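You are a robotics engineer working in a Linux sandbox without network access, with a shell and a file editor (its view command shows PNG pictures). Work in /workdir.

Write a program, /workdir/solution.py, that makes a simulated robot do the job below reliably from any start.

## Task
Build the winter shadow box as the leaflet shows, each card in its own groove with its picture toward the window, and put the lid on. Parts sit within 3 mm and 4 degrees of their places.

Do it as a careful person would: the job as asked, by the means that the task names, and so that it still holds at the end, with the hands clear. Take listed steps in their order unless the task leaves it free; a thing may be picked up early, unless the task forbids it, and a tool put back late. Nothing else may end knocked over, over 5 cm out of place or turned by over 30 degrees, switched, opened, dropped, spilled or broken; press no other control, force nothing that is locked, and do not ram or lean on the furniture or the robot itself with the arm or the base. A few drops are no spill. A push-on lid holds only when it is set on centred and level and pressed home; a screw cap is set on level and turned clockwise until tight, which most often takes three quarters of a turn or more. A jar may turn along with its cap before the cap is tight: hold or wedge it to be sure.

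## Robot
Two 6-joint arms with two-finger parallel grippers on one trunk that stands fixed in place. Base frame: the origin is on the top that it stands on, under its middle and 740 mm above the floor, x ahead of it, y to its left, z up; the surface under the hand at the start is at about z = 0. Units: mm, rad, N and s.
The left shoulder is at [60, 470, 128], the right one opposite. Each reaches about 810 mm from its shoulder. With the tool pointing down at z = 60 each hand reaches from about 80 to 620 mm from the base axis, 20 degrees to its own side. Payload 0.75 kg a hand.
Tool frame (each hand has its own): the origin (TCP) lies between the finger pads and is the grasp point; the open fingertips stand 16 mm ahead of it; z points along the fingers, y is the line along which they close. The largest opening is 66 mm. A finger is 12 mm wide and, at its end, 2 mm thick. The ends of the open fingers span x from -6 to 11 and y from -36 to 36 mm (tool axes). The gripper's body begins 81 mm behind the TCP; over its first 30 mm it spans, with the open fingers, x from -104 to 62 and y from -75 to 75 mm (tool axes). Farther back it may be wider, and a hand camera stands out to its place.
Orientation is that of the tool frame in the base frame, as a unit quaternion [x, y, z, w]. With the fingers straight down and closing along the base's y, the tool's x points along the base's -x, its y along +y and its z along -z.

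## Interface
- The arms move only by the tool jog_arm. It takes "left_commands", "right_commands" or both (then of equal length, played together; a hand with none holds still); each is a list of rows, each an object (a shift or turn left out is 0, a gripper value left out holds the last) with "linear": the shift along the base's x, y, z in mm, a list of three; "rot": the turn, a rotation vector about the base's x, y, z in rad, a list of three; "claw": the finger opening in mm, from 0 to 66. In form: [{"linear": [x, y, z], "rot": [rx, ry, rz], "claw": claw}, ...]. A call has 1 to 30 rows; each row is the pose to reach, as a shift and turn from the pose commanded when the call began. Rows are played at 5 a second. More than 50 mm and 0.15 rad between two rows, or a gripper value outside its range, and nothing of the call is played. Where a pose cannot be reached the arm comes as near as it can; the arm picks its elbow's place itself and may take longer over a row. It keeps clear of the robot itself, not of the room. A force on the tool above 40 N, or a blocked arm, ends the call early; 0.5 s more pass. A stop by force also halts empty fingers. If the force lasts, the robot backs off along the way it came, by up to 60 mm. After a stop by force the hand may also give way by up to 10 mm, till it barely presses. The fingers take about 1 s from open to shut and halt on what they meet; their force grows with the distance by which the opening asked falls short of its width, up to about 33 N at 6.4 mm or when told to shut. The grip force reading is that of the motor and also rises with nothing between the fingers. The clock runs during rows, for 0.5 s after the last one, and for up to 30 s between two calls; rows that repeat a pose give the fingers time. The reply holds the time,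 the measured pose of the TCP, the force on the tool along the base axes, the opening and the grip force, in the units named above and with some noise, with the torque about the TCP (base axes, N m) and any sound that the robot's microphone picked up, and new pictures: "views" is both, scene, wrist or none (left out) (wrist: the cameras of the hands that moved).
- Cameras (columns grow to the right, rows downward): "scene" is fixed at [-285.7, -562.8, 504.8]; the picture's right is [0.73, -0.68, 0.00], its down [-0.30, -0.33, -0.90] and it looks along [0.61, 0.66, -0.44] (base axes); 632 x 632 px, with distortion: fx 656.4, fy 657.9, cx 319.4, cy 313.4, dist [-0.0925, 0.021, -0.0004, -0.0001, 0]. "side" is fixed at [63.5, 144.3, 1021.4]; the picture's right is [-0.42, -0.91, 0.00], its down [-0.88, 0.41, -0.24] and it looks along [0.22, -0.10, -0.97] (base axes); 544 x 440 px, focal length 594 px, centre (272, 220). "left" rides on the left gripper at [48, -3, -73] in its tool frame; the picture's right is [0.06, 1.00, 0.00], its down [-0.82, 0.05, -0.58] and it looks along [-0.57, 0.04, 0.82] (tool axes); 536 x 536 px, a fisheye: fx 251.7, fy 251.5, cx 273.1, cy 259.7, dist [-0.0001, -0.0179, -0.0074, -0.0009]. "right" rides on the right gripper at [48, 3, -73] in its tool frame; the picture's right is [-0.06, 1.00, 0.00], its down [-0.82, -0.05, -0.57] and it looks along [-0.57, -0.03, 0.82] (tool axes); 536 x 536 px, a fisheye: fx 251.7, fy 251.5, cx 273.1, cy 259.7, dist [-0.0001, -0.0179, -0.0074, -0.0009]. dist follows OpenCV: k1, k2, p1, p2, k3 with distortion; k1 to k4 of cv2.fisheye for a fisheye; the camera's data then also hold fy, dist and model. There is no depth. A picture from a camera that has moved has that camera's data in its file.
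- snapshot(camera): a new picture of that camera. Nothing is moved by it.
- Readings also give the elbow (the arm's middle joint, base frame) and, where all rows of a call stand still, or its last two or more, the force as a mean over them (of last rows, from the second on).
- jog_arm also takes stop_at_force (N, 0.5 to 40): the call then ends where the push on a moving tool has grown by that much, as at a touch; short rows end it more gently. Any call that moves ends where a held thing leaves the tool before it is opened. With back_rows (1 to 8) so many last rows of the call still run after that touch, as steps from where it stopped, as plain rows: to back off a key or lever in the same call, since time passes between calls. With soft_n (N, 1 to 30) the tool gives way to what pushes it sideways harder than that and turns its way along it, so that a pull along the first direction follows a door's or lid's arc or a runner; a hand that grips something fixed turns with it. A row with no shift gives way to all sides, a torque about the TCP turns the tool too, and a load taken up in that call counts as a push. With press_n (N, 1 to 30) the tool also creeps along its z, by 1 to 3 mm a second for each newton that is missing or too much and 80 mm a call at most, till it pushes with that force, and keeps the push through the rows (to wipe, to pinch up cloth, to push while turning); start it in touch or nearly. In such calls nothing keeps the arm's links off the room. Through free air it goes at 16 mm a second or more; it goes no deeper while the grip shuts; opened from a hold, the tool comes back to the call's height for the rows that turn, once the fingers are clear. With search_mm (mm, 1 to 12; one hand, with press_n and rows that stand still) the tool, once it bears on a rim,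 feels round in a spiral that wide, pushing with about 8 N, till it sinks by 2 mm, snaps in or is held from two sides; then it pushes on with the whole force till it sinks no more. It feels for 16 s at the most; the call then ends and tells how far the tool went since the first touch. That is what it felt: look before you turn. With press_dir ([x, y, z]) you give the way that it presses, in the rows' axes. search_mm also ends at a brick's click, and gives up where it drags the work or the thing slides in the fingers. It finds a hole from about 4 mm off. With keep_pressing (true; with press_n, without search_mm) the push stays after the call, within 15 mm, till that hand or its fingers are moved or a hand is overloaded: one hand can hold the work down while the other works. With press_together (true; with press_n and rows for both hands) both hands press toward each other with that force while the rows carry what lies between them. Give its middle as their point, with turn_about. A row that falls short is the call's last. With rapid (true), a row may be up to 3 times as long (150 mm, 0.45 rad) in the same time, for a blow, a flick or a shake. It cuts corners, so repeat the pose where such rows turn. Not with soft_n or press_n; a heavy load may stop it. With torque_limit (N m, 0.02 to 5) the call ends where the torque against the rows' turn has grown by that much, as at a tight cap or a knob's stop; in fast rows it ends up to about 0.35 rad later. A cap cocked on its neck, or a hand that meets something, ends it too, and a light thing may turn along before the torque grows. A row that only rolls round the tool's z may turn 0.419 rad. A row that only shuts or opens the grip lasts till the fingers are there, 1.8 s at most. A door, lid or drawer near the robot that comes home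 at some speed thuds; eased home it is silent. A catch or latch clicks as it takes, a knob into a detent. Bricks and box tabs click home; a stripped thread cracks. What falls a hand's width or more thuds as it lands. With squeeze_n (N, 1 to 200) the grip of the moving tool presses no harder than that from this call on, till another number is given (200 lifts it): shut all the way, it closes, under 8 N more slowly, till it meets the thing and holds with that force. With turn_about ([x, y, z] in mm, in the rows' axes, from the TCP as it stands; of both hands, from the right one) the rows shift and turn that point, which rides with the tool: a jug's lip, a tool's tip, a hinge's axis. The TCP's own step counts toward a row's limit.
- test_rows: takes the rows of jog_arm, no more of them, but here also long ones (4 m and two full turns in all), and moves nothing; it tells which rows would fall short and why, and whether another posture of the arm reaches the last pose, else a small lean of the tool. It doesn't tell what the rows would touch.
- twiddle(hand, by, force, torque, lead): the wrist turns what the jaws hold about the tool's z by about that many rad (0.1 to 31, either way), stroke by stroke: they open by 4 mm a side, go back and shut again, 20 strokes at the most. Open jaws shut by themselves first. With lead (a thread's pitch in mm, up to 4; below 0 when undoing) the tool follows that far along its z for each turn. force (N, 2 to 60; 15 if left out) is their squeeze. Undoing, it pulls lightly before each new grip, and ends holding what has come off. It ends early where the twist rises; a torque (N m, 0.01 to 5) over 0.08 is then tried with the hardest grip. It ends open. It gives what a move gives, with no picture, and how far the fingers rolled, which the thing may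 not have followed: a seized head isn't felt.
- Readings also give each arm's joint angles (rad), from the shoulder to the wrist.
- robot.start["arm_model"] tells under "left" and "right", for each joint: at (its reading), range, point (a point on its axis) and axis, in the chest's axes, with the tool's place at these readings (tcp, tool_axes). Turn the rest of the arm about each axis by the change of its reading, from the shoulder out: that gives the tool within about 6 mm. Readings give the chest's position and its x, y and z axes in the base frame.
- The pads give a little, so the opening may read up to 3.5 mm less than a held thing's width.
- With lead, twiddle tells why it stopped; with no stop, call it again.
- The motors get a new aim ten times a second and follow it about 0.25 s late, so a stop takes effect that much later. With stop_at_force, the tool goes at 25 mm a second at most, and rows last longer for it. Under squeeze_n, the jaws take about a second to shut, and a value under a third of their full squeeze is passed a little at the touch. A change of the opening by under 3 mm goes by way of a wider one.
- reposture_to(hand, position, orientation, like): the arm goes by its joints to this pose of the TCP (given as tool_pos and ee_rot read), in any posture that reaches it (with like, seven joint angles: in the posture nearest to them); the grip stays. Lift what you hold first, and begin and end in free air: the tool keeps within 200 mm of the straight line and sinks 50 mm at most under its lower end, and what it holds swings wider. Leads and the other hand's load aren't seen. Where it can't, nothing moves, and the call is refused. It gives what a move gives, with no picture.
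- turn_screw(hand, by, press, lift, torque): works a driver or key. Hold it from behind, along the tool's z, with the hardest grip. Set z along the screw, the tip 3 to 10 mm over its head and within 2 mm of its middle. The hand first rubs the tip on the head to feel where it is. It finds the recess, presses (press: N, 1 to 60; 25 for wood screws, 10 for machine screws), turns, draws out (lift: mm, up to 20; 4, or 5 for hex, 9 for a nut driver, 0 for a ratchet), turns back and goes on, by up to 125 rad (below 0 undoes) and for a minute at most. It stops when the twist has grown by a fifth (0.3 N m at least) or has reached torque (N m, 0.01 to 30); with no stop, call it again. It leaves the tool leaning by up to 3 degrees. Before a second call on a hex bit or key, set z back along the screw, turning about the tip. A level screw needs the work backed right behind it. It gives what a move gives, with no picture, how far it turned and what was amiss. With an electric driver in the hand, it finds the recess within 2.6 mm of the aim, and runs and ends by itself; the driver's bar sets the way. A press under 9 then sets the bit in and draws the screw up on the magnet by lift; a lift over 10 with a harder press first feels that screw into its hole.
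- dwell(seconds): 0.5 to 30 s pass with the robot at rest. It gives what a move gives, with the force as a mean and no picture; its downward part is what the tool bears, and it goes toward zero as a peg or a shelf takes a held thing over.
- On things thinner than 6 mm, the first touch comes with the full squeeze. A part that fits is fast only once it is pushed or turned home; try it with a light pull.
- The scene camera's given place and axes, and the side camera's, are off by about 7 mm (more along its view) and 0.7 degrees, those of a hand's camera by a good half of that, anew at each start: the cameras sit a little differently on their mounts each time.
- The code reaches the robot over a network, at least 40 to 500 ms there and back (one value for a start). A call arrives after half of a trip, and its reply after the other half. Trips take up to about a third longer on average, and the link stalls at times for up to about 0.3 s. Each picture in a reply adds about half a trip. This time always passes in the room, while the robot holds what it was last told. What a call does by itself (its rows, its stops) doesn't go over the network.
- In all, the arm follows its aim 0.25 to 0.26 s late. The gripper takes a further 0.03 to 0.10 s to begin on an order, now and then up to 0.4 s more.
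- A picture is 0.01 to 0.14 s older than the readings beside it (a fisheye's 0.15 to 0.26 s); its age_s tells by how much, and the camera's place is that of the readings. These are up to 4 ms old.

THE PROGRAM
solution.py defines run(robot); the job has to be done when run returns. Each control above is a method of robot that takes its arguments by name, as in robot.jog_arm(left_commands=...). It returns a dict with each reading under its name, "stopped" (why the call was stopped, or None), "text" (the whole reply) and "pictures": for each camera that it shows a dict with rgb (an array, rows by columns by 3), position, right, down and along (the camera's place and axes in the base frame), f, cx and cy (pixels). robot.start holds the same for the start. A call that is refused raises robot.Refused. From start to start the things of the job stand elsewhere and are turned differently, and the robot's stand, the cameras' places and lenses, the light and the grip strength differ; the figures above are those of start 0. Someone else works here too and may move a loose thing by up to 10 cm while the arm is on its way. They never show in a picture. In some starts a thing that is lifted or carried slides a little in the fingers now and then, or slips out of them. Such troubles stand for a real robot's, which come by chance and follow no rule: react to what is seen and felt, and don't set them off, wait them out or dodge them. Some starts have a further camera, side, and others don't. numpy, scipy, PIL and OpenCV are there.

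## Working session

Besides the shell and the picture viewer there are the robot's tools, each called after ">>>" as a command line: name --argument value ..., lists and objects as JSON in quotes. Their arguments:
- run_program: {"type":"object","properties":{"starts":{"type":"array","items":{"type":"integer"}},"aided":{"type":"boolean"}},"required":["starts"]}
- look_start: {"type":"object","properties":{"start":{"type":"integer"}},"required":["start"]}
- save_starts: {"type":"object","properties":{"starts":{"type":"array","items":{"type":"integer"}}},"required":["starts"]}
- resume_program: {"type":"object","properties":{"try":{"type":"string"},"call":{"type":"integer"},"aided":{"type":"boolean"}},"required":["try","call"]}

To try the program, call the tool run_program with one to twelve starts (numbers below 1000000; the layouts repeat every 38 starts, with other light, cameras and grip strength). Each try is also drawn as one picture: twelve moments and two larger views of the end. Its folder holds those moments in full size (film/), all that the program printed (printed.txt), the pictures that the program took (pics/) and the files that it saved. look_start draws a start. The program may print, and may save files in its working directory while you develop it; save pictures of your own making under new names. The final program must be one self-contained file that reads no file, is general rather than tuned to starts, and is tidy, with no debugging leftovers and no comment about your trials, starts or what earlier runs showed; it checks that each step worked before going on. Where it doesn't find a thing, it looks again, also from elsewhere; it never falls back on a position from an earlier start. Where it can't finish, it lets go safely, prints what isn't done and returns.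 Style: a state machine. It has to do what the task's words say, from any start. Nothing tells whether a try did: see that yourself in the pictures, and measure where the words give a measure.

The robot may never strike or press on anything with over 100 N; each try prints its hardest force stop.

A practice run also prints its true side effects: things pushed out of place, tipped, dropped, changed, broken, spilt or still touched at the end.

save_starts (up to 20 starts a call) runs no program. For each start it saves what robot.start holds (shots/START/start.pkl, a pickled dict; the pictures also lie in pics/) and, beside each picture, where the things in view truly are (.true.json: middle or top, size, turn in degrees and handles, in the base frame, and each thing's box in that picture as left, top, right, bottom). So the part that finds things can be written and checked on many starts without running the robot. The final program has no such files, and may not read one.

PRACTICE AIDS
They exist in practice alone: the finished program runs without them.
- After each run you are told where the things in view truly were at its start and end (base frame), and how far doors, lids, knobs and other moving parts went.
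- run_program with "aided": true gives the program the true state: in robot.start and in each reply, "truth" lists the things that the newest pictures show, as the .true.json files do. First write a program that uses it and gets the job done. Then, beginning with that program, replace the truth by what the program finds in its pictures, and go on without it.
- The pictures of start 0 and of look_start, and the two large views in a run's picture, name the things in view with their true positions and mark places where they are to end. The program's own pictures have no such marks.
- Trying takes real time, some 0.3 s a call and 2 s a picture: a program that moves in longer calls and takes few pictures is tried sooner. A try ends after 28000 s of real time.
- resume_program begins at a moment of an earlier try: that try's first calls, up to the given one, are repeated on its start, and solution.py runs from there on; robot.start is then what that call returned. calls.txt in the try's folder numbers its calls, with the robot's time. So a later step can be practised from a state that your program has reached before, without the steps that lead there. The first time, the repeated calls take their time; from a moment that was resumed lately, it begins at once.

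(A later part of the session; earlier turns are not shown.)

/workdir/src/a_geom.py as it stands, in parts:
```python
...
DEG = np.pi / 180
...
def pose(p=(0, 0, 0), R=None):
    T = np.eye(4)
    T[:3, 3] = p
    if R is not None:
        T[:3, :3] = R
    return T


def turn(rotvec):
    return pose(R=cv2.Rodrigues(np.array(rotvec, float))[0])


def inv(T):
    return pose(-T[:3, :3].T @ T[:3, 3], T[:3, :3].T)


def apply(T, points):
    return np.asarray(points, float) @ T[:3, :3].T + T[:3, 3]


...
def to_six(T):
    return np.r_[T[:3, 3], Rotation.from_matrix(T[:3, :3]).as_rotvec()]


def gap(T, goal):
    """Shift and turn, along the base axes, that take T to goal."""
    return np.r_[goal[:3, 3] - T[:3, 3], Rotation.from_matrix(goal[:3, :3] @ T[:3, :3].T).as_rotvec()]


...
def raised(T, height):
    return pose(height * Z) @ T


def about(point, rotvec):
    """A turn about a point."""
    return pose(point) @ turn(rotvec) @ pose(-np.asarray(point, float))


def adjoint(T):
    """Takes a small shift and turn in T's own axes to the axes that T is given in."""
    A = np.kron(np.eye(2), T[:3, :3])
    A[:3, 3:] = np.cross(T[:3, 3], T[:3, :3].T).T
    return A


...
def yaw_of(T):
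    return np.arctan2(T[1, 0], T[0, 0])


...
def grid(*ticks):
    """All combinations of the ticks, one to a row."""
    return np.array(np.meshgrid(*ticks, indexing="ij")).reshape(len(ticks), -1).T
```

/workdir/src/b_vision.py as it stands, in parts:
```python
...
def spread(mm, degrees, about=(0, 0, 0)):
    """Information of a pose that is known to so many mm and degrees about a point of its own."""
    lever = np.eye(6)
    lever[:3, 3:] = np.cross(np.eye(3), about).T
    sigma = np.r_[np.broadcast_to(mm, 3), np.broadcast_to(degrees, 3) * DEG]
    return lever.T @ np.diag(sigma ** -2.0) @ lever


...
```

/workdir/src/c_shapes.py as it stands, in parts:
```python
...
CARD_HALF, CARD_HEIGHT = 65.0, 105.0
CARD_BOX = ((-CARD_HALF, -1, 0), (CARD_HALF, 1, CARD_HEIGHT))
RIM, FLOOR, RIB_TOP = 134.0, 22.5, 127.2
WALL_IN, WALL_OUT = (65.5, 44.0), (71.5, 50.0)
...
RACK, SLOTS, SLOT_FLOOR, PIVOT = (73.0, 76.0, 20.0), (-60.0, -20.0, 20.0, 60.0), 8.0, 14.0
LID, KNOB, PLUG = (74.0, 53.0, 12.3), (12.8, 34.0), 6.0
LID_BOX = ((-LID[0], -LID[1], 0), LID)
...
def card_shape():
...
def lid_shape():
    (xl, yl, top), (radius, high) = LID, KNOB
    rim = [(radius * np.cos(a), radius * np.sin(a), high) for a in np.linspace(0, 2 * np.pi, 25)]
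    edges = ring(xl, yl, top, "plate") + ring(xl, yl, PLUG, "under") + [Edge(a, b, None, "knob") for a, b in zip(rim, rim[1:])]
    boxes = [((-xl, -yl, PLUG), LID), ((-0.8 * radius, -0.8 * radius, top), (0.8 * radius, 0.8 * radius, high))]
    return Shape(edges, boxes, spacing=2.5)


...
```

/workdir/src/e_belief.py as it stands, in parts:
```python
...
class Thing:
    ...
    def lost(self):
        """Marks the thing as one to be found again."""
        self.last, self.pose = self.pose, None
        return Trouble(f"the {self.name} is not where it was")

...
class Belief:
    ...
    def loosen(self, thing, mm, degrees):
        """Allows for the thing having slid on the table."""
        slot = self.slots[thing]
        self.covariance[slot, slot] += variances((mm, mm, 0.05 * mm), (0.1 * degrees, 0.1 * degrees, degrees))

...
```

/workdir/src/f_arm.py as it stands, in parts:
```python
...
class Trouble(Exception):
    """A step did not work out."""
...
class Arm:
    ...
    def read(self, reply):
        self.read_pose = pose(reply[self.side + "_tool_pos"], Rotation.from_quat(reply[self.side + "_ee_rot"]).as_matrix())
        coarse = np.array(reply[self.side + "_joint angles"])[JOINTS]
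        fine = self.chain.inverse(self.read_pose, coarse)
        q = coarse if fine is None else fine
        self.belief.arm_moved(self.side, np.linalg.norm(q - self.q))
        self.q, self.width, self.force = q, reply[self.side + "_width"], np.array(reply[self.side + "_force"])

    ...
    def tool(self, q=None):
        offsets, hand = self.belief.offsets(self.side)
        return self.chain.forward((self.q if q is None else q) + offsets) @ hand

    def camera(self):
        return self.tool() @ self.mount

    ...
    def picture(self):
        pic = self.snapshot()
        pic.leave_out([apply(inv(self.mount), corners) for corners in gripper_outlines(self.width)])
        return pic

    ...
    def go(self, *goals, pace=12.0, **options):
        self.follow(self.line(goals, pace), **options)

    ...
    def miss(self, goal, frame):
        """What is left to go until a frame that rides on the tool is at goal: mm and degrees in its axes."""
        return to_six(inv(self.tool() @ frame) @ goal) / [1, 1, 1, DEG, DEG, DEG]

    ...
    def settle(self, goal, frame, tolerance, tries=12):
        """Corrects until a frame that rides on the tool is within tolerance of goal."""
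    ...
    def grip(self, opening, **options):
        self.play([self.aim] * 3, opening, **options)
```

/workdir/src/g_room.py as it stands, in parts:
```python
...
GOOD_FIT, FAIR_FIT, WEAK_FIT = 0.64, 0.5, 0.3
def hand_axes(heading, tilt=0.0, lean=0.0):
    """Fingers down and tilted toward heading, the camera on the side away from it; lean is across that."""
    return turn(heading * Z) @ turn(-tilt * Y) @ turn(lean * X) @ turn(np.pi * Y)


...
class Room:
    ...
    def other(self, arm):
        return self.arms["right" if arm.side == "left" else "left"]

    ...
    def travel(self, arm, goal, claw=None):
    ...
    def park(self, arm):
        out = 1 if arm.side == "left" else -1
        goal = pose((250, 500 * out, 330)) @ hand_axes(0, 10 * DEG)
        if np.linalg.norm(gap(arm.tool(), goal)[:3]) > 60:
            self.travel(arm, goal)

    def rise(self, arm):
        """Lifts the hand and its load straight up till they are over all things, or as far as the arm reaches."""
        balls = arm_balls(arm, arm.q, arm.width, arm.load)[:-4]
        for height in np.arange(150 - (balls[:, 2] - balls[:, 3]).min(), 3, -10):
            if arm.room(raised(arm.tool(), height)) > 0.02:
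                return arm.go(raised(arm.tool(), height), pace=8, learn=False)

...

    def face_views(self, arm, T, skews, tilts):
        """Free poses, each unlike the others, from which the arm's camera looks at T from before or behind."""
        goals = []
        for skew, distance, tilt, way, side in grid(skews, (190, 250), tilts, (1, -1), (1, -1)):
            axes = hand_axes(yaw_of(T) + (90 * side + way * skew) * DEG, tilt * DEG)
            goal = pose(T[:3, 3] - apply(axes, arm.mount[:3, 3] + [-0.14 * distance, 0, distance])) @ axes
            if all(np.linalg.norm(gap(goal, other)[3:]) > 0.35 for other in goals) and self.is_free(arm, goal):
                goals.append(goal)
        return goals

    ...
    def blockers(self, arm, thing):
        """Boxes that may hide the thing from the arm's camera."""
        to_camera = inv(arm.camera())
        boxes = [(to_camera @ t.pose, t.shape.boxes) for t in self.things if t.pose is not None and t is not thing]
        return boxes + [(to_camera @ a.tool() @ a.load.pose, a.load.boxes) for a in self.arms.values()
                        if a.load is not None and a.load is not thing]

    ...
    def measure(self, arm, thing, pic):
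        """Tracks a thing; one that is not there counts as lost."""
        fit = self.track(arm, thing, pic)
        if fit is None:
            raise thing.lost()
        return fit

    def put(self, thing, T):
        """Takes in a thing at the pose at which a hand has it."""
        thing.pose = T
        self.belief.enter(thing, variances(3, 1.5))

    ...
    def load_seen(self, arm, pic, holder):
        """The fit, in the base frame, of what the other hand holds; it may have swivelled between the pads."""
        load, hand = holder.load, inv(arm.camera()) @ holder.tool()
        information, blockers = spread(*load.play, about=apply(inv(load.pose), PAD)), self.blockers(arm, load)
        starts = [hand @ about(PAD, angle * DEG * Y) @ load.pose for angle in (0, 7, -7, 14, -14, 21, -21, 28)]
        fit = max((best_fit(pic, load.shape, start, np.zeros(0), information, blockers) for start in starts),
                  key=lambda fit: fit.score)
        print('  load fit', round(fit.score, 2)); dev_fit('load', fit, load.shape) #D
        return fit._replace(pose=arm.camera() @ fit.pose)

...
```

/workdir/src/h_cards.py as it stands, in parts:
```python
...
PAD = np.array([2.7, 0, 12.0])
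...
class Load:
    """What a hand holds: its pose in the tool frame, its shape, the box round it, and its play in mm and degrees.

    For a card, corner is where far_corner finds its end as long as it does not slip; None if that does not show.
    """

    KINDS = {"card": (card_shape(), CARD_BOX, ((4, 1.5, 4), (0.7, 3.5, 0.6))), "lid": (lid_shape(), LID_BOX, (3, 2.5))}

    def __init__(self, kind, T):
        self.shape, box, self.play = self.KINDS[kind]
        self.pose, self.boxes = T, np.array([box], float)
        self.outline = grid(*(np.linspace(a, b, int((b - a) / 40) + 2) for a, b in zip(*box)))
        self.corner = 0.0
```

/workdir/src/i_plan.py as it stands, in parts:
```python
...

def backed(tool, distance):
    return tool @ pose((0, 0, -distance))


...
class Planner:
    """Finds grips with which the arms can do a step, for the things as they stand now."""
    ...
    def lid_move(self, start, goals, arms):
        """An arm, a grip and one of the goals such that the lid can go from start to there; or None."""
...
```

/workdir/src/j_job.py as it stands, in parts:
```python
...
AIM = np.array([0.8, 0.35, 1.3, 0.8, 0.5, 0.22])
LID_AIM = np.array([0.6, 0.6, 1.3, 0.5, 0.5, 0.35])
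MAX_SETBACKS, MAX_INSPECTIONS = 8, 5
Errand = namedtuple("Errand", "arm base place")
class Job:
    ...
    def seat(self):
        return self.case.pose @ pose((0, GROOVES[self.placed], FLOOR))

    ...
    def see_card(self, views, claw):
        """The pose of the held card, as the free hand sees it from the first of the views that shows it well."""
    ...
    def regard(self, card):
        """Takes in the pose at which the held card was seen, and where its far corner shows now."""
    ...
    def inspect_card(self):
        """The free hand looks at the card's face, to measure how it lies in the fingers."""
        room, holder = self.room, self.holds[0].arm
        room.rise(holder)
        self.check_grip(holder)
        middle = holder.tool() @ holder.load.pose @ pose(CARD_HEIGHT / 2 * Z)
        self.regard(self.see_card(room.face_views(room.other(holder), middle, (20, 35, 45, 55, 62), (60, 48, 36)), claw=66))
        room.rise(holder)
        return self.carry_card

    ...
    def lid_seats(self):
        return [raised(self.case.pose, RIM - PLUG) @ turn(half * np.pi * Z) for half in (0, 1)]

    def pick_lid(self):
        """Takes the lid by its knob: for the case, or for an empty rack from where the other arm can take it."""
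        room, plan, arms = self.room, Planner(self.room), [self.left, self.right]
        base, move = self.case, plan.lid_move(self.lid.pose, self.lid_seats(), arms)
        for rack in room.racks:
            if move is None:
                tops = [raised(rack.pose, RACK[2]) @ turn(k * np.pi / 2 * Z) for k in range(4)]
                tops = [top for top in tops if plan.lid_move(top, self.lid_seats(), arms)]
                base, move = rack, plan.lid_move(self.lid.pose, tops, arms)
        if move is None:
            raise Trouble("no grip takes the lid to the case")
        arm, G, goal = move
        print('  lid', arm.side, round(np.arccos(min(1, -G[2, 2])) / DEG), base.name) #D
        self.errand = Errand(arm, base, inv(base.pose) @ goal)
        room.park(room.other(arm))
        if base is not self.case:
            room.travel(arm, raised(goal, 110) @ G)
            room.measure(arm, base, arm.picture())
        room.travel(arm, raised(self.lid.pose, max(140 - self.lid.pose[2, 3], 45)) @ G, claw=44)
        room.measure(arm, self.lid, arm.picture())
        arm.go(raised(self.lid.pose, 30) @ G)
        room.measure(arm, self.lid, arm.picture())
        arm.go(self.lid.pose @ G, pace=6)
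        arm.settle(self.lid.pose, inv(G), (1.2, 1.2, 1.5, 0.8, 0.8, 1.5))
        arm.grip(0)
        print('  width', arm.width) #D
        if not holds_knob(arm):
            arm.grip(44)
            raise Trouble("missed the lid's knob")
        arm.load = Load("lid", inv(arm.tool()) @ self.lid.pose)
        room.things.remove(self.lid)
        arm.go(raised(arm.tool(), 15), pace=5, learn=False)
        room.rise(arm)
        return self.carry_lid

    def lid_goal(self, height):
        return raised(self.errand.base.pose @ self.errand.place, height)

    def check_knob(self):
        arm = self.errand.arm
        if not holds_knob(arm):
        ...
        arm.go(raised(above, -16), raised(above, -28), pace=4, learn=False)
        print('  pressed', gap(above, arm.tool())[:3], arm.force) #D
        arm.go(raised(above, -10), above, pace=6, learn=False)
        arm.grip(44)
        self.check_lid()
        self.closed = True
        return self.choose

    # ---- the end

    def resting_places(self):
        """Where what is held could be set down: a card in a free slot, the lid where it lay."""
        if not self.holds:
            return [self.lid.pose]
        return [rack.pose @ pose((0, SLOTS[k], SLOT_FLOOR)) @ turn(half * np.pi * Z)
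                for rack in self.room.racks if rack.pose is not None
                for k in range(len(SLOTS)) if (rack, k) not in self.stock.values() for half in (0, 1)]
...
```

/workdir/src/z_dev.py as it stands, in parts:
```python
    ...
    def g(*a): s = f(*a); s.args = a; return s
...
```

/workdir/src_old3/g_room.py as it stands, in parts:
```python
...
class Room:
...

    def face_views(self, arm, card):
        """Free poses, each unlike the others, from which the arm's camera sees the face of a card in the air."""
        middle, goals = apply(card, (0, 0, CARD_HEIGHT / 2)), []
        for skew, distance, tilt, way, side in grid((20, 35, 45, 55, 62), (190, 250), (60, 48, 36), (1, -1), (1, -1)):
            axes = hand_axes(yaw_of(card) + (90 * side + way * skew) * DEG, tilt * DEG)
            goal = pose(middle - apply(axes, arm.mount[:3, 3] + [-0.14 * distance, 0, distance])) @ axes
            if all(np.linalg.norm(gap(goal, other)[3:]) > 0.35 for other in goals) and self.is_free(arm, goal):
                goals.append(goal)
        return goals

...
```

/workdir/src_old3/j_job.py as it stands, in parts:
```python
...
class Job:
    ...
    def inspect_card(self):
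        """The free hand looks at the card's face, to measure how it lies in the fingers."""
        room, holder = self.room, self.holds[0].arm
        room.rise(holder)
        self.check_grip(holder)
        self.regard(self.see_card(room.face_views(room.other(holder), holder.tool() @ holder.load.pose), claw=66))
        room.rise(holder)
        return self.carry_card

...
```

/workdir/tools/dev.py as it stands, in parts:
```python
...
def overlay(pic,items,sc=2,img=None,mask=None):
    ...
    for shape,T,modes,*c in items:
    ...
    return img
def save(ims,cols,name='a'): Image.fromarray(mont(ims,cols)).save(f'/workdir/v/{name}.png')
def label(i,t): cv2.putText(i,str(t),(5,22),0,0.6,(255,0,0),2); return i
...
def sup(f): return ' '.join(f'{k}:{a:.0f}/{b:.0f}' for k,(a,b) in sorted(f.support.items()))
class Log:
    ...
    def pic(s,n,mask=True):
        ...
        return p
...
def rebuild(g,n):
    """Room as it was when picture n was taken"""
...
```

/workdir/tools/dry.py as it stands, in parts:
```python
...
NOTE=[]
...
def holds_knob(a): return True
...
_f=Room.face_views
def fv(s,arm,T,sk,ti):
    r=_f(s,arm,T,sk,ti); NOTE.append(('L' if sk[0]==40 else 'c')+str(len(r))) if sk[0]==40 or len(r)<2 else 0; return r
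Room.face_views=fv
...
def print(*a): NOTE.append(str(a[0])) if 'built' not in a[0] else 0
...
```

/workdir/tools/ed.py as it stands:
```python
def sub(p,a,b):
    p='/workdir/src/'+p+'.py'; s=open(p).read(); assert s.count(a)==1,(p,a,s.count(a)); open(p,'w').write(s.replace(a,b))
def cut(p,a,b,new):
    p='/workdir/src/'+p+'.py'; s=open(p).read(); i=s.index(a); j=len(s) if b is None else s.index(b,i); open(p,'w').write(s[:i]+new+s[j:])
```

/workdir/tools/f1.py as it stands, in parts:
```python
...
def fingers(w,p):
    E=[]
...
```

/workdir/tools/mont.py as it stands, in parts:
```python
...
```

```bash
cd /workdir && cp -r src src_old4 && cd tools && cat > /tmp/e1.py <<'EOF'
from ed import *
cut('j_job', '''    def pick_lid(self):''', '''    # ---- the end''', '''    def pick_lid(self):
        """Takes the lid by its knob: for the case, or else for an empty rack from where it can be taken anew."""
        room, plan, arms = self.room, Planner(self.room), [self.left, self.right]
        askew = self.lid.pose[2, 3] > RIM / 2
        base, move = self.case, None if askew else plan.lid_move(self.lid.pose, self.lid_seats(), arms)
        for rack in room.racks:
            if move is None:
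                tops = [raised(rack.pose, RACK[2]) @ turn(k * np.pi / 2 * Z) for k in range(4)]
                tops = [top for top in tops if plan.lid_move(top, self.lid_seats(), arms)]
                base, move = rack, plan.lid_move(self.lid.pose, tops, arms)
        if move is None:
            raise Trouble("no grip takes the lid to the case")
        arm, G, goal = move
        print('  lid', arm.side, round(np.arccos(min(1, -G[2, 2])) / DEG), base.name) #D
        self.errand = Errand(arm, base, inv(base.pose) @ goal)
        room.park(room.other(arm))
        room.travel(arm, self.lid_goal(45 if base is self.case else 110) @ G)
        room.measure(arm, base, arm.picture())
        room.travel(arm, raised(self.lid.pose, max(140 - self.lid.pose[2, 3], 45)) @ G, claw=44)
        room.measure(arm, self.lid, arm.picture())
        arm.go(raised(self.lid.pose, 30) @ G)
        room.measure(arm, self.lid, arm.picture())
        arm.go(self.lid.pose @ G, pace=6)
        arm.settle(self.lid.pose, inv(G), (1.2, 1.2, 1.5, 0.8, 0.8, 1.5))
        arm.grip(0)
        print('  width', arm.width) #D
        if not holds_knob(arm):
            arm.grip(44)
            raise Trouble("missed the lid's knob")
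        held = inv(arm.tool()) @ self.lid.pose
        arm.load = Load("lid", pose(-apply(held, KNOB[1] * Z)[1] * Y) @ held)
        room.things.remove(self.lid)
        arm.go(raised(arm.tool(), 15), pace=5, learn=False)
        room.rise(arm)
        return self.carry_lid

    def lid_goal(self, height):
        return raised(self.errand.base.pose @ self.errand.place, height)

    def leave_lid(self):
        """Takes in that the lid is no longer in the hand."""
        arm = self.errand.arm
        self.room.put(self.lid, arm.tool() @ arm.load.pose)
        self.room.things.append(self.lid)
        arm.load = None

    def check_knob(self):
        if not holds_knob(self.errand.arm):
            self.leave_lid()
            raise self.lid.lost()

    def watch_lid(self):
        """Measures how the lid hangs in the fingers."""
        arm = self.errand.arm
        self.check_knob()
        fit = self.room.load_seen(arm, arm.picture(), arm)
        print('  lid in hand', to_six(inv(arm.tool() @ arm.load.pose) @ fit.pose) * [1, 1, 1, 57, 57, 57]) #D
        if fit.score > FAIR_FIT:
            arm.load.pose = inv(arm.tool()) @ fit.pose

    def carry_lid(self):
        arm, base, _ = self.errand
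        self.check_knob()
        self.room.park(self.room.other(arm))
        self.room.travel(arm, self.lid_goal(40) @ inv(arm.load.pose))
        self.watch_lid()
        return self.seat_lid if base is self.case else self.lay_lid

    def lay_lid(self):
        """Lays the lid down flat, away from the case."""
        arm = self.errand.arm
        arm.go(self.lid_goal(9) @ inv(arm.load.pose), pace=6)
        arm.go(self.lid_goal(-1) @ inv(arm.load.pose), pace=3, learn=False)
        self.release_lid()
        return self.choose

    def release_lid(self):
        arm = self.errand.arm
        arm.grip(44)
        self.leave_lid()
        arm.go(raised(arm.tool(), 35), pace=8)

    def seat_lid(self):
        """Dips one corner of the lid into the case, slides it against both walls there, and levels the lid."""
        arm = self.errand.arm

        def lid_at(corner, *place):
            return canted(self.lid_goal(0), corner, *place)

        corner = max(grid((1, -1), (1, -1)), key=lambda corner: arm.room(lid_at(corner, 0, 0, 1) @ inv(arm.load.pose)))
        arm.go(lid_at(corner, 16, 3, 1) @ inv(arm.load.pose), pace=8)
        self.watch_lid()
        arm.settle(lid_at(corner, 10, 3, 1), arm.load.pose, LID_AIM)
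        print('  aim', corner, arm.miss(lid_at(corner, 10, 3, 1), arm.load.pose)) #D
        lids = [lid_at(corner, *place) for place in ((2.2, 3, 1), (2.2, -1.5, 1), (1.5, -2.5, 0.5), (0, -3.5, 0), (-2, -3.5, 0))]
        self.room.belief.loosen(self.case, 4, 2)
        arm.go(*(lid @ inv(arm.load.pose) for lid in lids), pace=2, learn=False)
        self.check_knob()
        print('  down', arm.miss(lid_at(corner, 0, -3.5, 0), arm.load.pose), arm.force) #D
        if arm.miss(self.lid_goal(0), arm.load.pose)[2] < -4:
            self.errand = Errand(arm, self.lid, np.eye(4))
            raise Trouble("the lid does not go into the case")
        self.release_lid()
        return self.press_lid

    def press_lid(self):
        """Presses on the knob with the shut fingertips."""
        arm, above = self.errand.arm, self.errand.arm.tool()
        self.room.measure(arm, self.lid, arm.picture())
        print('  lid on case', to_six(inv(self.lid_goal(0)) @ self.lid.pose) * [1, 1, 1, 57, 57, 57]) #D
        touch = pose(apply(self.lid.pose, KNOB[1] * Z) - apply(above, (PAD[0], 0, 16))) @ above
        arm.grip(0)
        arm.go(raised(touch, 3), raised(touch, -9), pace=4, learn=False)
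        print('  pressed', gap(touch, arm.tool())[:3], arm.force) #D
        arm.go(raised(touch, 8), above, pace=6, learn=False)
        arm.grip(44)
        return self.check_lid

    def check_lid(self):
        """The lid is home when none of its corners stands proud of its seat."""
        arm = self.errand.arm
        self.room.put(self.lid, self.lid.pose)
        self.room.measure(arm, self.lid, arm.picture())
        corners = apply(inv(self.lid_goal(0)) @ self.lid.pose, grid((-1, 1), (-1, 1), [0]) * LID)
        print('  lid on case', to_six(inv(self.lid_goal(0)) @ self.lid.pose) * [1, 1, 1, 57, 57, 57], corners[:, 2]) #D
        if corners[:, 2].max() > 3.5:
            raise Trouble("the lid is not home")
        self.closed = True
        return self.choose

''')
sub('j_job','LID_AIM = np.array([0.6, 0.6, 1.3, 0.5, 0.5, 0.35])','LID_AIM = np.array([0.8, 0.8, 1.0, 0.5, 0.5, 0.4])')
sub('i_plan','''def backed(''','''def canted(lid, corner, height, inward, part):
    """A lid's pose, raised, drawn in from a corner of the case, and tilted by part of the way down toward that corner."""
    tilt = part * DEG * np.array([-4.5 * corner[1], 3 * corner[0], 0])
    return lid @ pose((*(-inward * corner), height)) @ about((*(corner * WALL_IN), PLUG), tilt)


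def backed(''')
sub('h_cards','''    KINDS = {"card": (card_shape(), CARD_BOX, ((4, 1.5, 4), (0.7, 3.5, 0.6))), "lid": (lid_shape(), LID_BOX, (3, 2.5))}
''','''    KINDS = {"card": (card_shape(), CARD_BOX, ((4, 1.5, 4), (0.7, 3.5, 0.6))),
             "lid": (lid_shape(), LID_BOX, ((2, 0.5, 2), (1.2, 3, 1.2)))}
''')
sub('h_cards','''its shape, the box round it, and its play in mm and degrees.''','''its shape, the box round it, and its play (tool axes).''')
sub('g_room','''of what the other hand holds; it may''','''of what a hand holds; it may''')
sub('g_room','''        information, blockers = spread(*load.play, about=apply(inv(load.pose), PAD)), self.blockers(arm, load)
''','''        lever, blockers = adjoint(load.pose), self.blockers(arm, load)
        information = lever.T @ spread(*load.play, about=PAD) @ lever
''')
sub('g_room','''    def face_views(self, arm, T, skews, tilts):
        """Free poses, each unlike the others, from which the arm's camera looks at T from before or behind."""
        goals = []
        for skew, distance, tilt, way, side in grid(skews, (190, 250), tilts, (1, -1), (1, -1)):
            axes = hand_axes(yaw_of(T) + (90 * side + way * skew) * DEG, tilt * DEG)
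            goal = pose(T[:3, 3] - apply''','''    def face_views(self, arm, card):
        """Free poses, each unlike the others, from which the arm's camera sees a card's front or back."""
        middle, goals = apply(card, CARD_HEIGHT / 2 * Z), []
        for skew, distance, tilt, way, side in grid((20, 35, 45, 55, 62), (190, 250), (60, 48, 36), (1, -1), (1, -1)):
            axes = hand_axes(yaw_of(card) + (90 * side + way * skew) * DEG, tilt * DEG)
            goal = pose(middle - apply''')
sub('j_job','''        middle = holder.tool() @ holder.load.pose @ pose(CARD_HEIGHT / 2 * Z)
        self.regard(self.see_card(room.face_views(room.other(holder), middle, (20, 35, 45, 55, 62), (60, 48, 36)), claw=66))
''','''        self.regard(self.see_card(room.face_views(room.other(holder), holder.tool() @ holder.load.pose), claw=66))
''')
EOF
python3 /tmp/e1.py 2>&1 || (cp /tmp/e1.py e_tmp.py && python3 e_tmp.py; rm e_tmp.py)
python3 - <<'EOF'
s=open('/workdir/tools/dry.py').read()
s=s.replace('''def fv(s,arm,T,sk,ti):
    r=_f(s,arm,T,sk,ti); NOTE.append(('L' if sk[0]==40 else 'c')+str(len(r))) if sk[0]==40 or len(r)<2 else 0; return r''','''def fv(s,arm,T):
    r=_f(s,arm,T); NOTE.append('c'+str(len(r))) if len(r)<2 else 0; return r''')
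open('/workdir/tools/dry.py','w').write(s)
EOF
python3 dry.py 3 0 3 9; grep -h "lid in hand\|lid \(left\|right\)" ../runs/019_start*/trace.txt | head -50
```

```text
Traceback (most recent call last):
  File "/tmp/e1.py", line 1, in <module>
    from ed import *
ModuleNotFoundError: No module named 'ed'
0 detourx2 HO detourx2 HOx2 detourx2 lid:r30>case 10s
3 c1 lid:r0>rack lid:l15>case 5s
9 lid:r30>case 3s
  lid right 30 case
  lid in hand 0.72 [ 1.14 -0.85 -0.55 -0.05  0.76  0.31]
  lid in hand 0.71 [ 0.23 -0.06 -0.02 -0.11  0.16  0.04]
  lid in hand 0.72 [ 0.45 -0.03  0.02 -0.02  0.3   0.12]
  lid left 0 case
  lid in hand 0.73 [ 0.26  0.87  0.12 -0.23 -0.08 -0.01]
  lid in hand 0.76 [ 0.08 -0.11  0.02  0.29  0.1  -0.03]
  lid in hand 0.78 [ 0.   -0.06 -0.01  0.08 -0.03  0.04]
  lid right 0 rack
  lid in hand 0.73 [-1.27  2.46  1.99 -0.21 -0.33  0.04]
  lid in hand 0.87 [ 1.1  -2.14 -2.41 -0.05  0.16 -0.01]
  lid in hand 0.77 [-0.69 -0.29  0.68 -0.41 -1.24 -0.38]
  lid in hand 0.79 [ 0.72  0.28 -0.78  0.35  1.31  0.33]
  lid left 0 case
  lid in hand 0.73 [-0.27 -0.42 -0.65 -0.65  0.12  0.11]
  lid in hand 0.77 [-0.5  -0.03  0.02 -0.13 -0.56  0.07]
  lid in hand 0.78 [-0.04  0.    0.05 -0.    0.01  0.01]
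  lid right 30 case
  lid in hand 0.66 [ 1.52  2.73  0.28  0.12  0.45 -0.09]
  lid in hand 0.61 [ 2.68  1.92  0.96  2.68  1.29 -0.92]
  lid in hand 0.72 [-1.67 -1.98 -0.75 -2.72 -0.51  0.39]
  lid in hand 0.7 [ 1.49  2.29  2.91  2.    2.45 -1.04]
  lid left 0 case
  lid in hand 0.7 [-0.09 -0.02 -0.14  0.52 -0.3   0.1 ]
  lid in hand 0.67 [-0.04 -0.01 -0.16  0.28  0.07  0.01]
  lid in hand 0.68 [ 0.02 -0.17  0.06  0.13 -0.01 -0.13]
  lid in hand 0.78 [ 0.08 -0.12  0.15  0.06  0.09  0.02]
  lid left 0 case
  lid in hand 0.68 [-0.   -0.35  0.17  0.11  0.02 -0.04]
  lid in hand 0.72 [-0.04 -0.34 -0.05  0.63  0.04 -0.18]
  lid in hand 0.77 [ 0.45 -2.83  3.74  2.52 -3.07 -1.49]
  lid in hand 0.79 [ 1.09  2.75 -3.77 -2.13  0.1   1.65]
  lid left 0 case
  lid in hand 0.69 [-0.28 -0.29  0.36  0.08  0.05 -0.18]
  lid in hand 0.73 [ 0.01 -0.08 -0.12  0.28  0.18  0.02]
  lid in hand 0.76 [ 0.   -0.16  0.03  0.37 -0.06 -0.05]
  lid left 0 case
  lid in hand 0.7 [ 0.18 -0.96  0.32  0.32  0.16  0.11]
  lid in hand 0.78 [ 0.26 -2.51  2.84  2.08 -2.31 -1.56]
  lid in hand 0.76 [ 0.13  2.03 -2.92 -1.32  1.45  1.35]
  lid in hand 0.78 [ 0.21  0.03 -0.04  0.06 -0.2   0.04]
  lid left 0 case
  lid in hand 0.74 [-2.62 -0.95  1.17 -0.61 -0.86 -1.12]
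  lid in hand 0.8 [ 2.43  0.51 -1.28  1.5   1.08  0.94]
  lid in hand 0.84 [ 0.08 -0.21  0.16 -0.03  0.11 -0.11]
  lid left 0 case
  lid in hand 0.74 [ 0.2  -0.23  0.21  0.64  0.09 -0.22]
  lid in hand 0.81 [ 0.01 -0.22 -0.12  0.55  0.17 -0.02]
  lid in hand 0.83 [ 0.06 -0.31  0.27  0.35 -0.15 -0.17]
  lid left 0 case
```

```bash
cd /workdir/tools && cat > l5.py <<'EOF'
from dev import *
_p=print
import builtins
ims=[]
for d in sorted(glob.glob('/workdir/runs/019*'))+sorted(glob.glob('/workdir/runs/018*')):
    d=d.split('/')[-1]; g=Log(d); first=None
    for n,l in g.pics.items():
        st=l.get('state'); 
        if st is None: continue
        ld=st['arms'][l['side']][3]
        islid = ld is not None and not st['things'][3][5]
        if not islid: first=None; continue
        r,a=rebuild(g,n)
        if first is None:
            held=a.load.pose; first=pose(-apply(held,KNOB[1]*Z)[1]*Y)@held
        a.load=Load('lid',first); pic=g.pic(n)
        globals()['print']=lambda *a,**k:None
        f=r.load_seen(a,pic,a)
        globals()['print']=_p
        print(d,n,round(np.arccos(min(1,-first[2,2]))/DEG),'%.2f'%f.score,to_six(inv(a.tool()@first)@f.pose)*[1,1,1,57,57,57],sup(f))
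        if (d,n) in [tuple((x.split(':')[0],int(x.split(':')[1]))) for x in sys.argv[1:]]:
            ims.append(label(overlay(pic,[(a.load.shape,inv(a.camera())@f.pose,None)],sc=1.5),f'{d} {n}'))
if ims: save(ims,2)
EOF
python3 l5.py
```

```text
  load fit 0.63
019_start1 87 30 0.63 [-0.14  1.42 -0.59 -0.24  0.29  0.13] knob:12/20 plate:94/165 under:66/78
  load fit 0.61
019_start1 88 30 0.61 [ 0.01  1.43 -0.57 -0.14  0.37  0.15] knob:7/20 plate:86/165 under:72/78
  load fit 0.62
019_start1 89 30 0.62 [ 0.11  1.43 -0.57 -0.13  0.41  0.17] knob:9/20 plate:87/165 under:73/78
  load fit 0.7
019_start1 94 0 0.70 [ 0.28  0.24  0.14  0.02 -0.07 -0.  ] knob:9/18 plate:142/188
  load fit 0.73
019_start1 95 0 0.73 [ 0.37  0.2   0.13  0.12  0.04 -0.04] knob:6/16 plate:150/188
  load fit 0.75
019_start1 96 0 0.75 [ 0.37  0.19  0.12  0.06  0.02 -0.02] knob:7/16 plate:154/188
  load fit 0.63
019_start12 93 1 0.63 [ 0.14  0.13 -0.55 -0.38 -0.21 -0.  ] knob:6/18 plate:129/184
  load fit 0.8
019_start12 94 1 0.80 [ 0.1   0.08 -0.43 -0.27 -0.16  0.02] knob:6/20 plate:164/184
  load fit 0.71
019_start12 95 1 0.71 [ 0.14  0.01 -0.46 -0.24 -0.09 -0.03] knob:6/20 plate:145/184
  load fit 0.73
019_start12 96 1 0.73 [ 0.12  0.03 -0.47 -0.23 -0.11 -0.02] knob:6/20 plate:149/184
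  load fit 0.69
019_start12 100 0 0.69 [ 0.01 -0.43 -0.65 -0.71  0.06  0.11] knob:8/20 plate:148/196
  load fit 0.73
019_start12 101 0 0.73 [-0.03 -0.45 -0.64 -0.71  0.1   0.13] knob:10/20 plate:156/196
  load fit 0.73
019_start12 102 0 0.73 [ 0.04 -0.45 -0.59 -0.74  0.2   0.14] knob:9/20 plate:156/196
  load fit 0.54
019_start15 98 30 0.54 [ 0.15  0.33  0.29  0.21 -0.11 -0.11] knob:5/20 plate:91/169 under:55/79
  load fit 0.51
019_start15 99 30 0.51 [  0.48  -6.39  -1.48 -20.49  -1.33  -0.05] knob:1/18 plate:91/202 under:67/78
  load fit 0.6
019_start15 100 30 0.60 [-0.22  2.87  1.61 -0.47  0.73 -0.43] knob:9/18 plate:126/163 under:25/74
  load fit 0.62
019_start15 101 30 0.62 [-0.56  5.9   2.99  3.7   0.9  -0.47] knob:11/20 plate:103/156 under:41/66
  load fit 0.68
019_start15 106 0 0.68 [-0.09 -0.03 -0.1   0.16 -0.38  0.2 ] knob:10/18 plate:112/151
  load fit 0.62
019_start15 107 0 0.62 [-0.08 -0.01 -0.29  0.21 -0.16  0.21] knob:9/18 plate:102/151
  load fit 0.64
019_start15 108 0 0.64 [-0.1  -0.1  -0.25  0.15 -0.19  0.09] knob:9/18 plate:105/151
  load fit 0.73
019_start15 109 0 0.73 [-0.07 -0.13 -0.15 -0.07 -0.11  0.09] knob:10/18 plate:120/151
  load fit 0.66
019_start15 114 0 0.66 [-0.02 -0.3   0.21 -0.29 -0.03 -0.1 ] knob:7/15 plate:99/136
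  load fit 0.67
019_start15 115 0 0.67 [-0.03 -0.41  0.13 -0.17  0.08 -0.19] knob:7/16 plate:102/136
  load fit 0.7
019_start15 116 0 0.70 [ 0.01 -0.34  0.12 -0.35  0.23 -0.08] knob:8/16 plate:105/136
  load fit 0.71
019_start15 117 0 0.71 [ 1.73 -0.35  0.27  0.3  -2.96 -0.04] knob:7/18 plate:128/162
  load fit 0.67
019_start15 122 0 0.67 [-0.36 -0.31  0.32 -0.26 -0.08 -0.11] knob:8/15 plate:104/142
  load fit 0.68
019_start15 123 0 0.68 [-0.32 -0.38  0.28 -0.31  0.19 -0.13] knob:7/15 plate:105/139
  load fit 0.71
019_start15 124 0 0.71 [-0.29 -0.38  0.24 -0.33  0.22 -0.14] knob:6/15 plate:111/141
  load fit 0.68
019_start15 129 0 0.68 [ 0.16 -0.11  0.33 -0.13  0.13  0.17] knob:10/18 plate:111/151
  load fit 0.7
019_start15 130 0 0.70 [ 0.14 -0.28  0.28 -0.18  0.3  -0.02] knob:9/18 plate:115/148
  load fit 0.71
019_start15 131 0 0.71 [ 0.71 -0.25  0.3  -0.12 -0.64  0.01] knob:8/18 plate:121/153
  load fit 0.71
019_start15 132 0 0.71 [ 0.94 -0.21  0.29 -0.04 -0.91  0.06] knob:9/18 plate:124/157
  load fit 0.69
019_start15 137 0 0.69 [-0.18 -0.3   0.04 -0.18  0.04 -0.11] knob:10/20 plate:112/148
  load fit 0.73
019_start15 138 0 0.73 [-0.16 -0.25 -0.1  -0.21  0.26 -0.09] knob:9/20 plate:121/150
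  load fit 0.75
019_start15 139 0 0.75 [-0.19 -0.43  0.07 -0.36  0.27 -0.24] knob:9/20 plate:124/148
  load fit 0.7
019_start15 144 0 0.70 [ 0.15 -0.15  0.2   0.    0.01 -0.09] knob:9/18 plate:116/151
  load fit 0.74
019_start15 145 0 0.74 [ 0.16 -0.18  0.07 -0.16  0.26 -0.14] knob:9/18 plate:123/151
  load fit 0.74
019_start15 146 0 0.74 [ 0.2  -0.49  0.31  0.18  0.13 -0.33] knob:5/18 plate:127/152
  load fit 0.68
019_start15 151 0 0.68 [-0.33 -0.33  0.51 -0.32  0.03 -0.28] knob:10/18 plate:105/141
  load fit 0.72
019_start15 152 0 0.72 [-0.32 -0.33  0.35 -0.24  0.27 -0.19] knob:9/18 plate:111/139
  load fit 0.73
019_start15 153 0 0.73 [-0.37 -0.46  0.49 -0.38  0.26 -0.36] knob:8/18 plate:113/138
  load fit 0.69
019_start15 158 0 0.69 [-0.22 -0.34  0.1  -0.29  0.03 -0.21] knob:9/18 plate:114/151
  load fit 0.74
019_start15 159 0 0.74 [-0.22 -0.34 -0.08 -0.25  0.31 -0.14] knob:9/18 plate:121/148
  load fit 0.75
019_start15 160 0 0.75 [-0.26 -0.46  0.06 -0.36  0.26 -0.3 ] knob:9/18 plate:124/150
  load fit 0.57
019_start3 119 0 0.57 [ 0.22 -0.53  0.05  0.32 -0.03 -0.26] knob:2/18 plate:128/198
  load fit 0.68
019_start3 120 0 0.68 [-0.    0.61 -0.13 -0.28 -0.08  0.02] knob:8/20 plate:145/195
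  load fit 0.68
019_start3 121 0 0.68 [-0.01  0.63 -0.14 -0.36 -0.1  -0.05] knob:8/20 plate:146/195
  load fit 0.69
019_start3 125 15 0.69 [-0.32 -0.08 -0.03  0.09  0.14 -0.01] knob:7/20 plate:131/171
  load fit 0.7
019_start3 126 15 0.70 [-0.22 -0.09 -0.26 -0.24  0.15 -0.01] knob:6/20 plate:134/171
  load fit 0.72
019_start3 127 15 0.72 [-0.34 -0.08 -0.02  0.04  0.07  0.04] knob:8/20 plate:137/171
  load fit 0.73
019_start3 128 15 0.73 [-0.33 -0.08 -0.08 -0.07  0.13 -0.01] knob:6/20 plate:139/171
  load fit 0.76
019_start3 133 0 0.76 [ 0.08  0.15 -0.13 -0.01 -0.46 -0.39] knob:10/18 plate:154/187
  load fit 0.74
019_start3 134 0 0.74 [ 0.1   0.1  -0.13 -0.03 -0.41 -0.29] knob:11/18 plate:148/186
  load fit 0.77
019_start3 135 0 0.77 [ 0.11  0.1  -0.13 -0.05 -0.45 -0.31] knob:10/18 plate:154/186
  load fit 0.79
019_start3 136 0 0.79 [ 0.08  0.1  -0.1  -0.04 -0.47 -0.35] knob:9/18 plate:161/187
  load fit 0.73
019_start3 141 0 0.73 [ 0.02  0.27 -0.07  0.5  -0.26 -0.03] knob:8/20 plate:150/188
  load fit 0.73
019_start3 142 0 0.73 [ 0.    0.28 -0.03  0.46 -0.22 -0.04] knob:8/20 plate:150/188
  load fit 0.78
019_start3 143 0 0.78 [-0.01  0.25  0.12  0.46 -0.08 -0.02] knob:9/20 plate:161/188
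  load fit 0.75
019_start3 144 0 0.75 [ 0.02  0.19  0.2   0.39 -0.06  0.01] knob:9/20 plate:155/188
  load fit 0.75
019_start3 149 0 0.75 [ 0.18  0.18 -0.21  0.44 -0.28  0.02] knob:7/18 plate:157/191
  load fit 0.77
019_start3 150 0 0.77 [ 0.15  0.14 -0.01  0.4  -0.08  0.05] knob:7/18 plate:163/192
  load fit 0.73
019_start3 151 0 0.73 [ 0.16  0.18  0.04  0.41 -0.02  0.01] knob:6/18 plate:154/192
  load fit 0.75
019_start3 152 0 0.75 [0.15 0.11 0.09 0.44 0.01 0.05] knob:6/18 plate:159/192
  load fit 0.63
019_start4 98 30 0.63 [-0.39 -0.28  0.23 -0.36 -0.15 -0.08] knob:7/20 plate:119/171 under:39/62
  load fit 0.57
019_start4 99 30 0.57 [-0.39 -0.21  0.2  -0.11 -0.08  0.  ] knob:6/20 plate:106/172 under:38/62
  load fit 0.62
019_start4 100 30 0.62 [-0.29 -0.16 -0.06  0.2   0.1  -0.01] knob:4/20 plate:116/172 under:44/62
  load fit 0.55
019_start4 101 30 0.55 [-0.23 -0.1  -0.22  0.21  0.27  0.09] knob:3/20 plate:107/172 under:36/62
  load fit 0.75
019_start5 98 30 0.75 [ 0.03  0.02  0.61  0.2  -0.38  0.05] knob:9/20 plate:126/152
  load fit 0.66
019_start5 99 30 0.66 [ 0.01  0.01  0.69  0.09 -0.22  0.15] knob:9/20 plate:112/153
  load fit 0.65
019_start5 100 30 0.65 [ 0.01 -0.    0.66  0.06 -0.17  0.16] knob:9/20 plate:109/153
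  load fit 0.73
019_start5 105 0 0.73 [-0.3  -0.02 -0.21 -0.04 -0.12 -0.01] knob:10/18 plate:149/191
  load fit 0.72
019_start5 106 0 0.72 [-0.28 -0.12 -0.09  0.01 -0.17 -0.02] knob:10/18 plate:149/191
  load fit 0.7
019_start5 107 0 0.70 [-0.29 -0.08 -0.1  -0.01 -0.19 -0.01] knob:10/18 plate:143/191
  load fit 0.67
019_start7 108 15 0.67 [ 4.74 -0.06 -1.31  0.   -9.    0.06] knob:9/20 plate:139/191
  load fit 0.6
019_start7 109 15 0.60 [ 4.71 -0.39 -0.68  0.2  -8.95  0.11] knob:4/20 plate:128/191
  load fit 0.53
019_start7 110 15 0.53 [ 4.74 -0.06 -1.03  0.19 -9.28  0.02] knob:9/20 plate:108/191
  load fit 0.65
019_start7 111 15 0.65 [ 4.53 -0.06 -0.83 -0.05 -8.95  0.19] knob:8/20 plate:135/191
  load fit 0.74
019_start7 115 0 0.74 [ 0.13 -0.24  0.11 -0.14  0.03  0.02] knob:4/15 plate:160/197
  load fit 0.76
019_start7 116 0 0.76 [ 0.15 -0.25  0.17 -0.19 -0.01 -0.03] knob:4/15 plate:165/197
  load fit 0.76
019_start7 117 0 0.76 [ 0.12 -0.24  0.2  -0.12 -0.04 -0.02] knob:4/15 plate:166/197
```

```bash
cd /workdir/tools && sed -i 's/^for d in sorted(glob.glob(.*$/for d in sorted({x.split(":")[0] for x in sys.argv[1:]}):/' l5.py && python3 l5.py 019_start15:98 019_start15:99 019_start15:100 019_start1:88 | grep -v "load fit" | sed -n '1,3p;7,10p'
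```

```text
019_start1 87 30 0.63 [-0.14  1.42 -0.59 -0.24  0.29  0.13] knob:12/20 plate:94/165 under:66/78
019_start1 88 30 0.61 [ 0.01  1.43 -0.57 -0.14  0.37  0.15] knob:7/20 plate:86/165 under:72/78
019_start1 89 30 0.62 [ 0.11  1.43 -0.57 -0.13  0.41  0.17] knob:9/20 plate:87/165 under:73/78
019_start15 98 30 0.54 [ 0.15  0.33  0.29  0.21 -0.11 -0.11] knob:5/20 plate:91/169 under:55/79
019_start15 99 30 0.51 [  0.48  -6.39  -1.48 -20.49  -1.33  -0.05] knob:1/18 plate:91/202 under:67/78
019_start15 100 30 0.60 [-0.22  2.87  1.61 -0.47  0.73 -0.43] knob:9/18 plate:126/163 under:25/74
019_start15 101 30 0.62 [-0.56  5.9   2.99  3.7   0.9  -0.47] knob:11/20 plate:103/156 under:41/66
```

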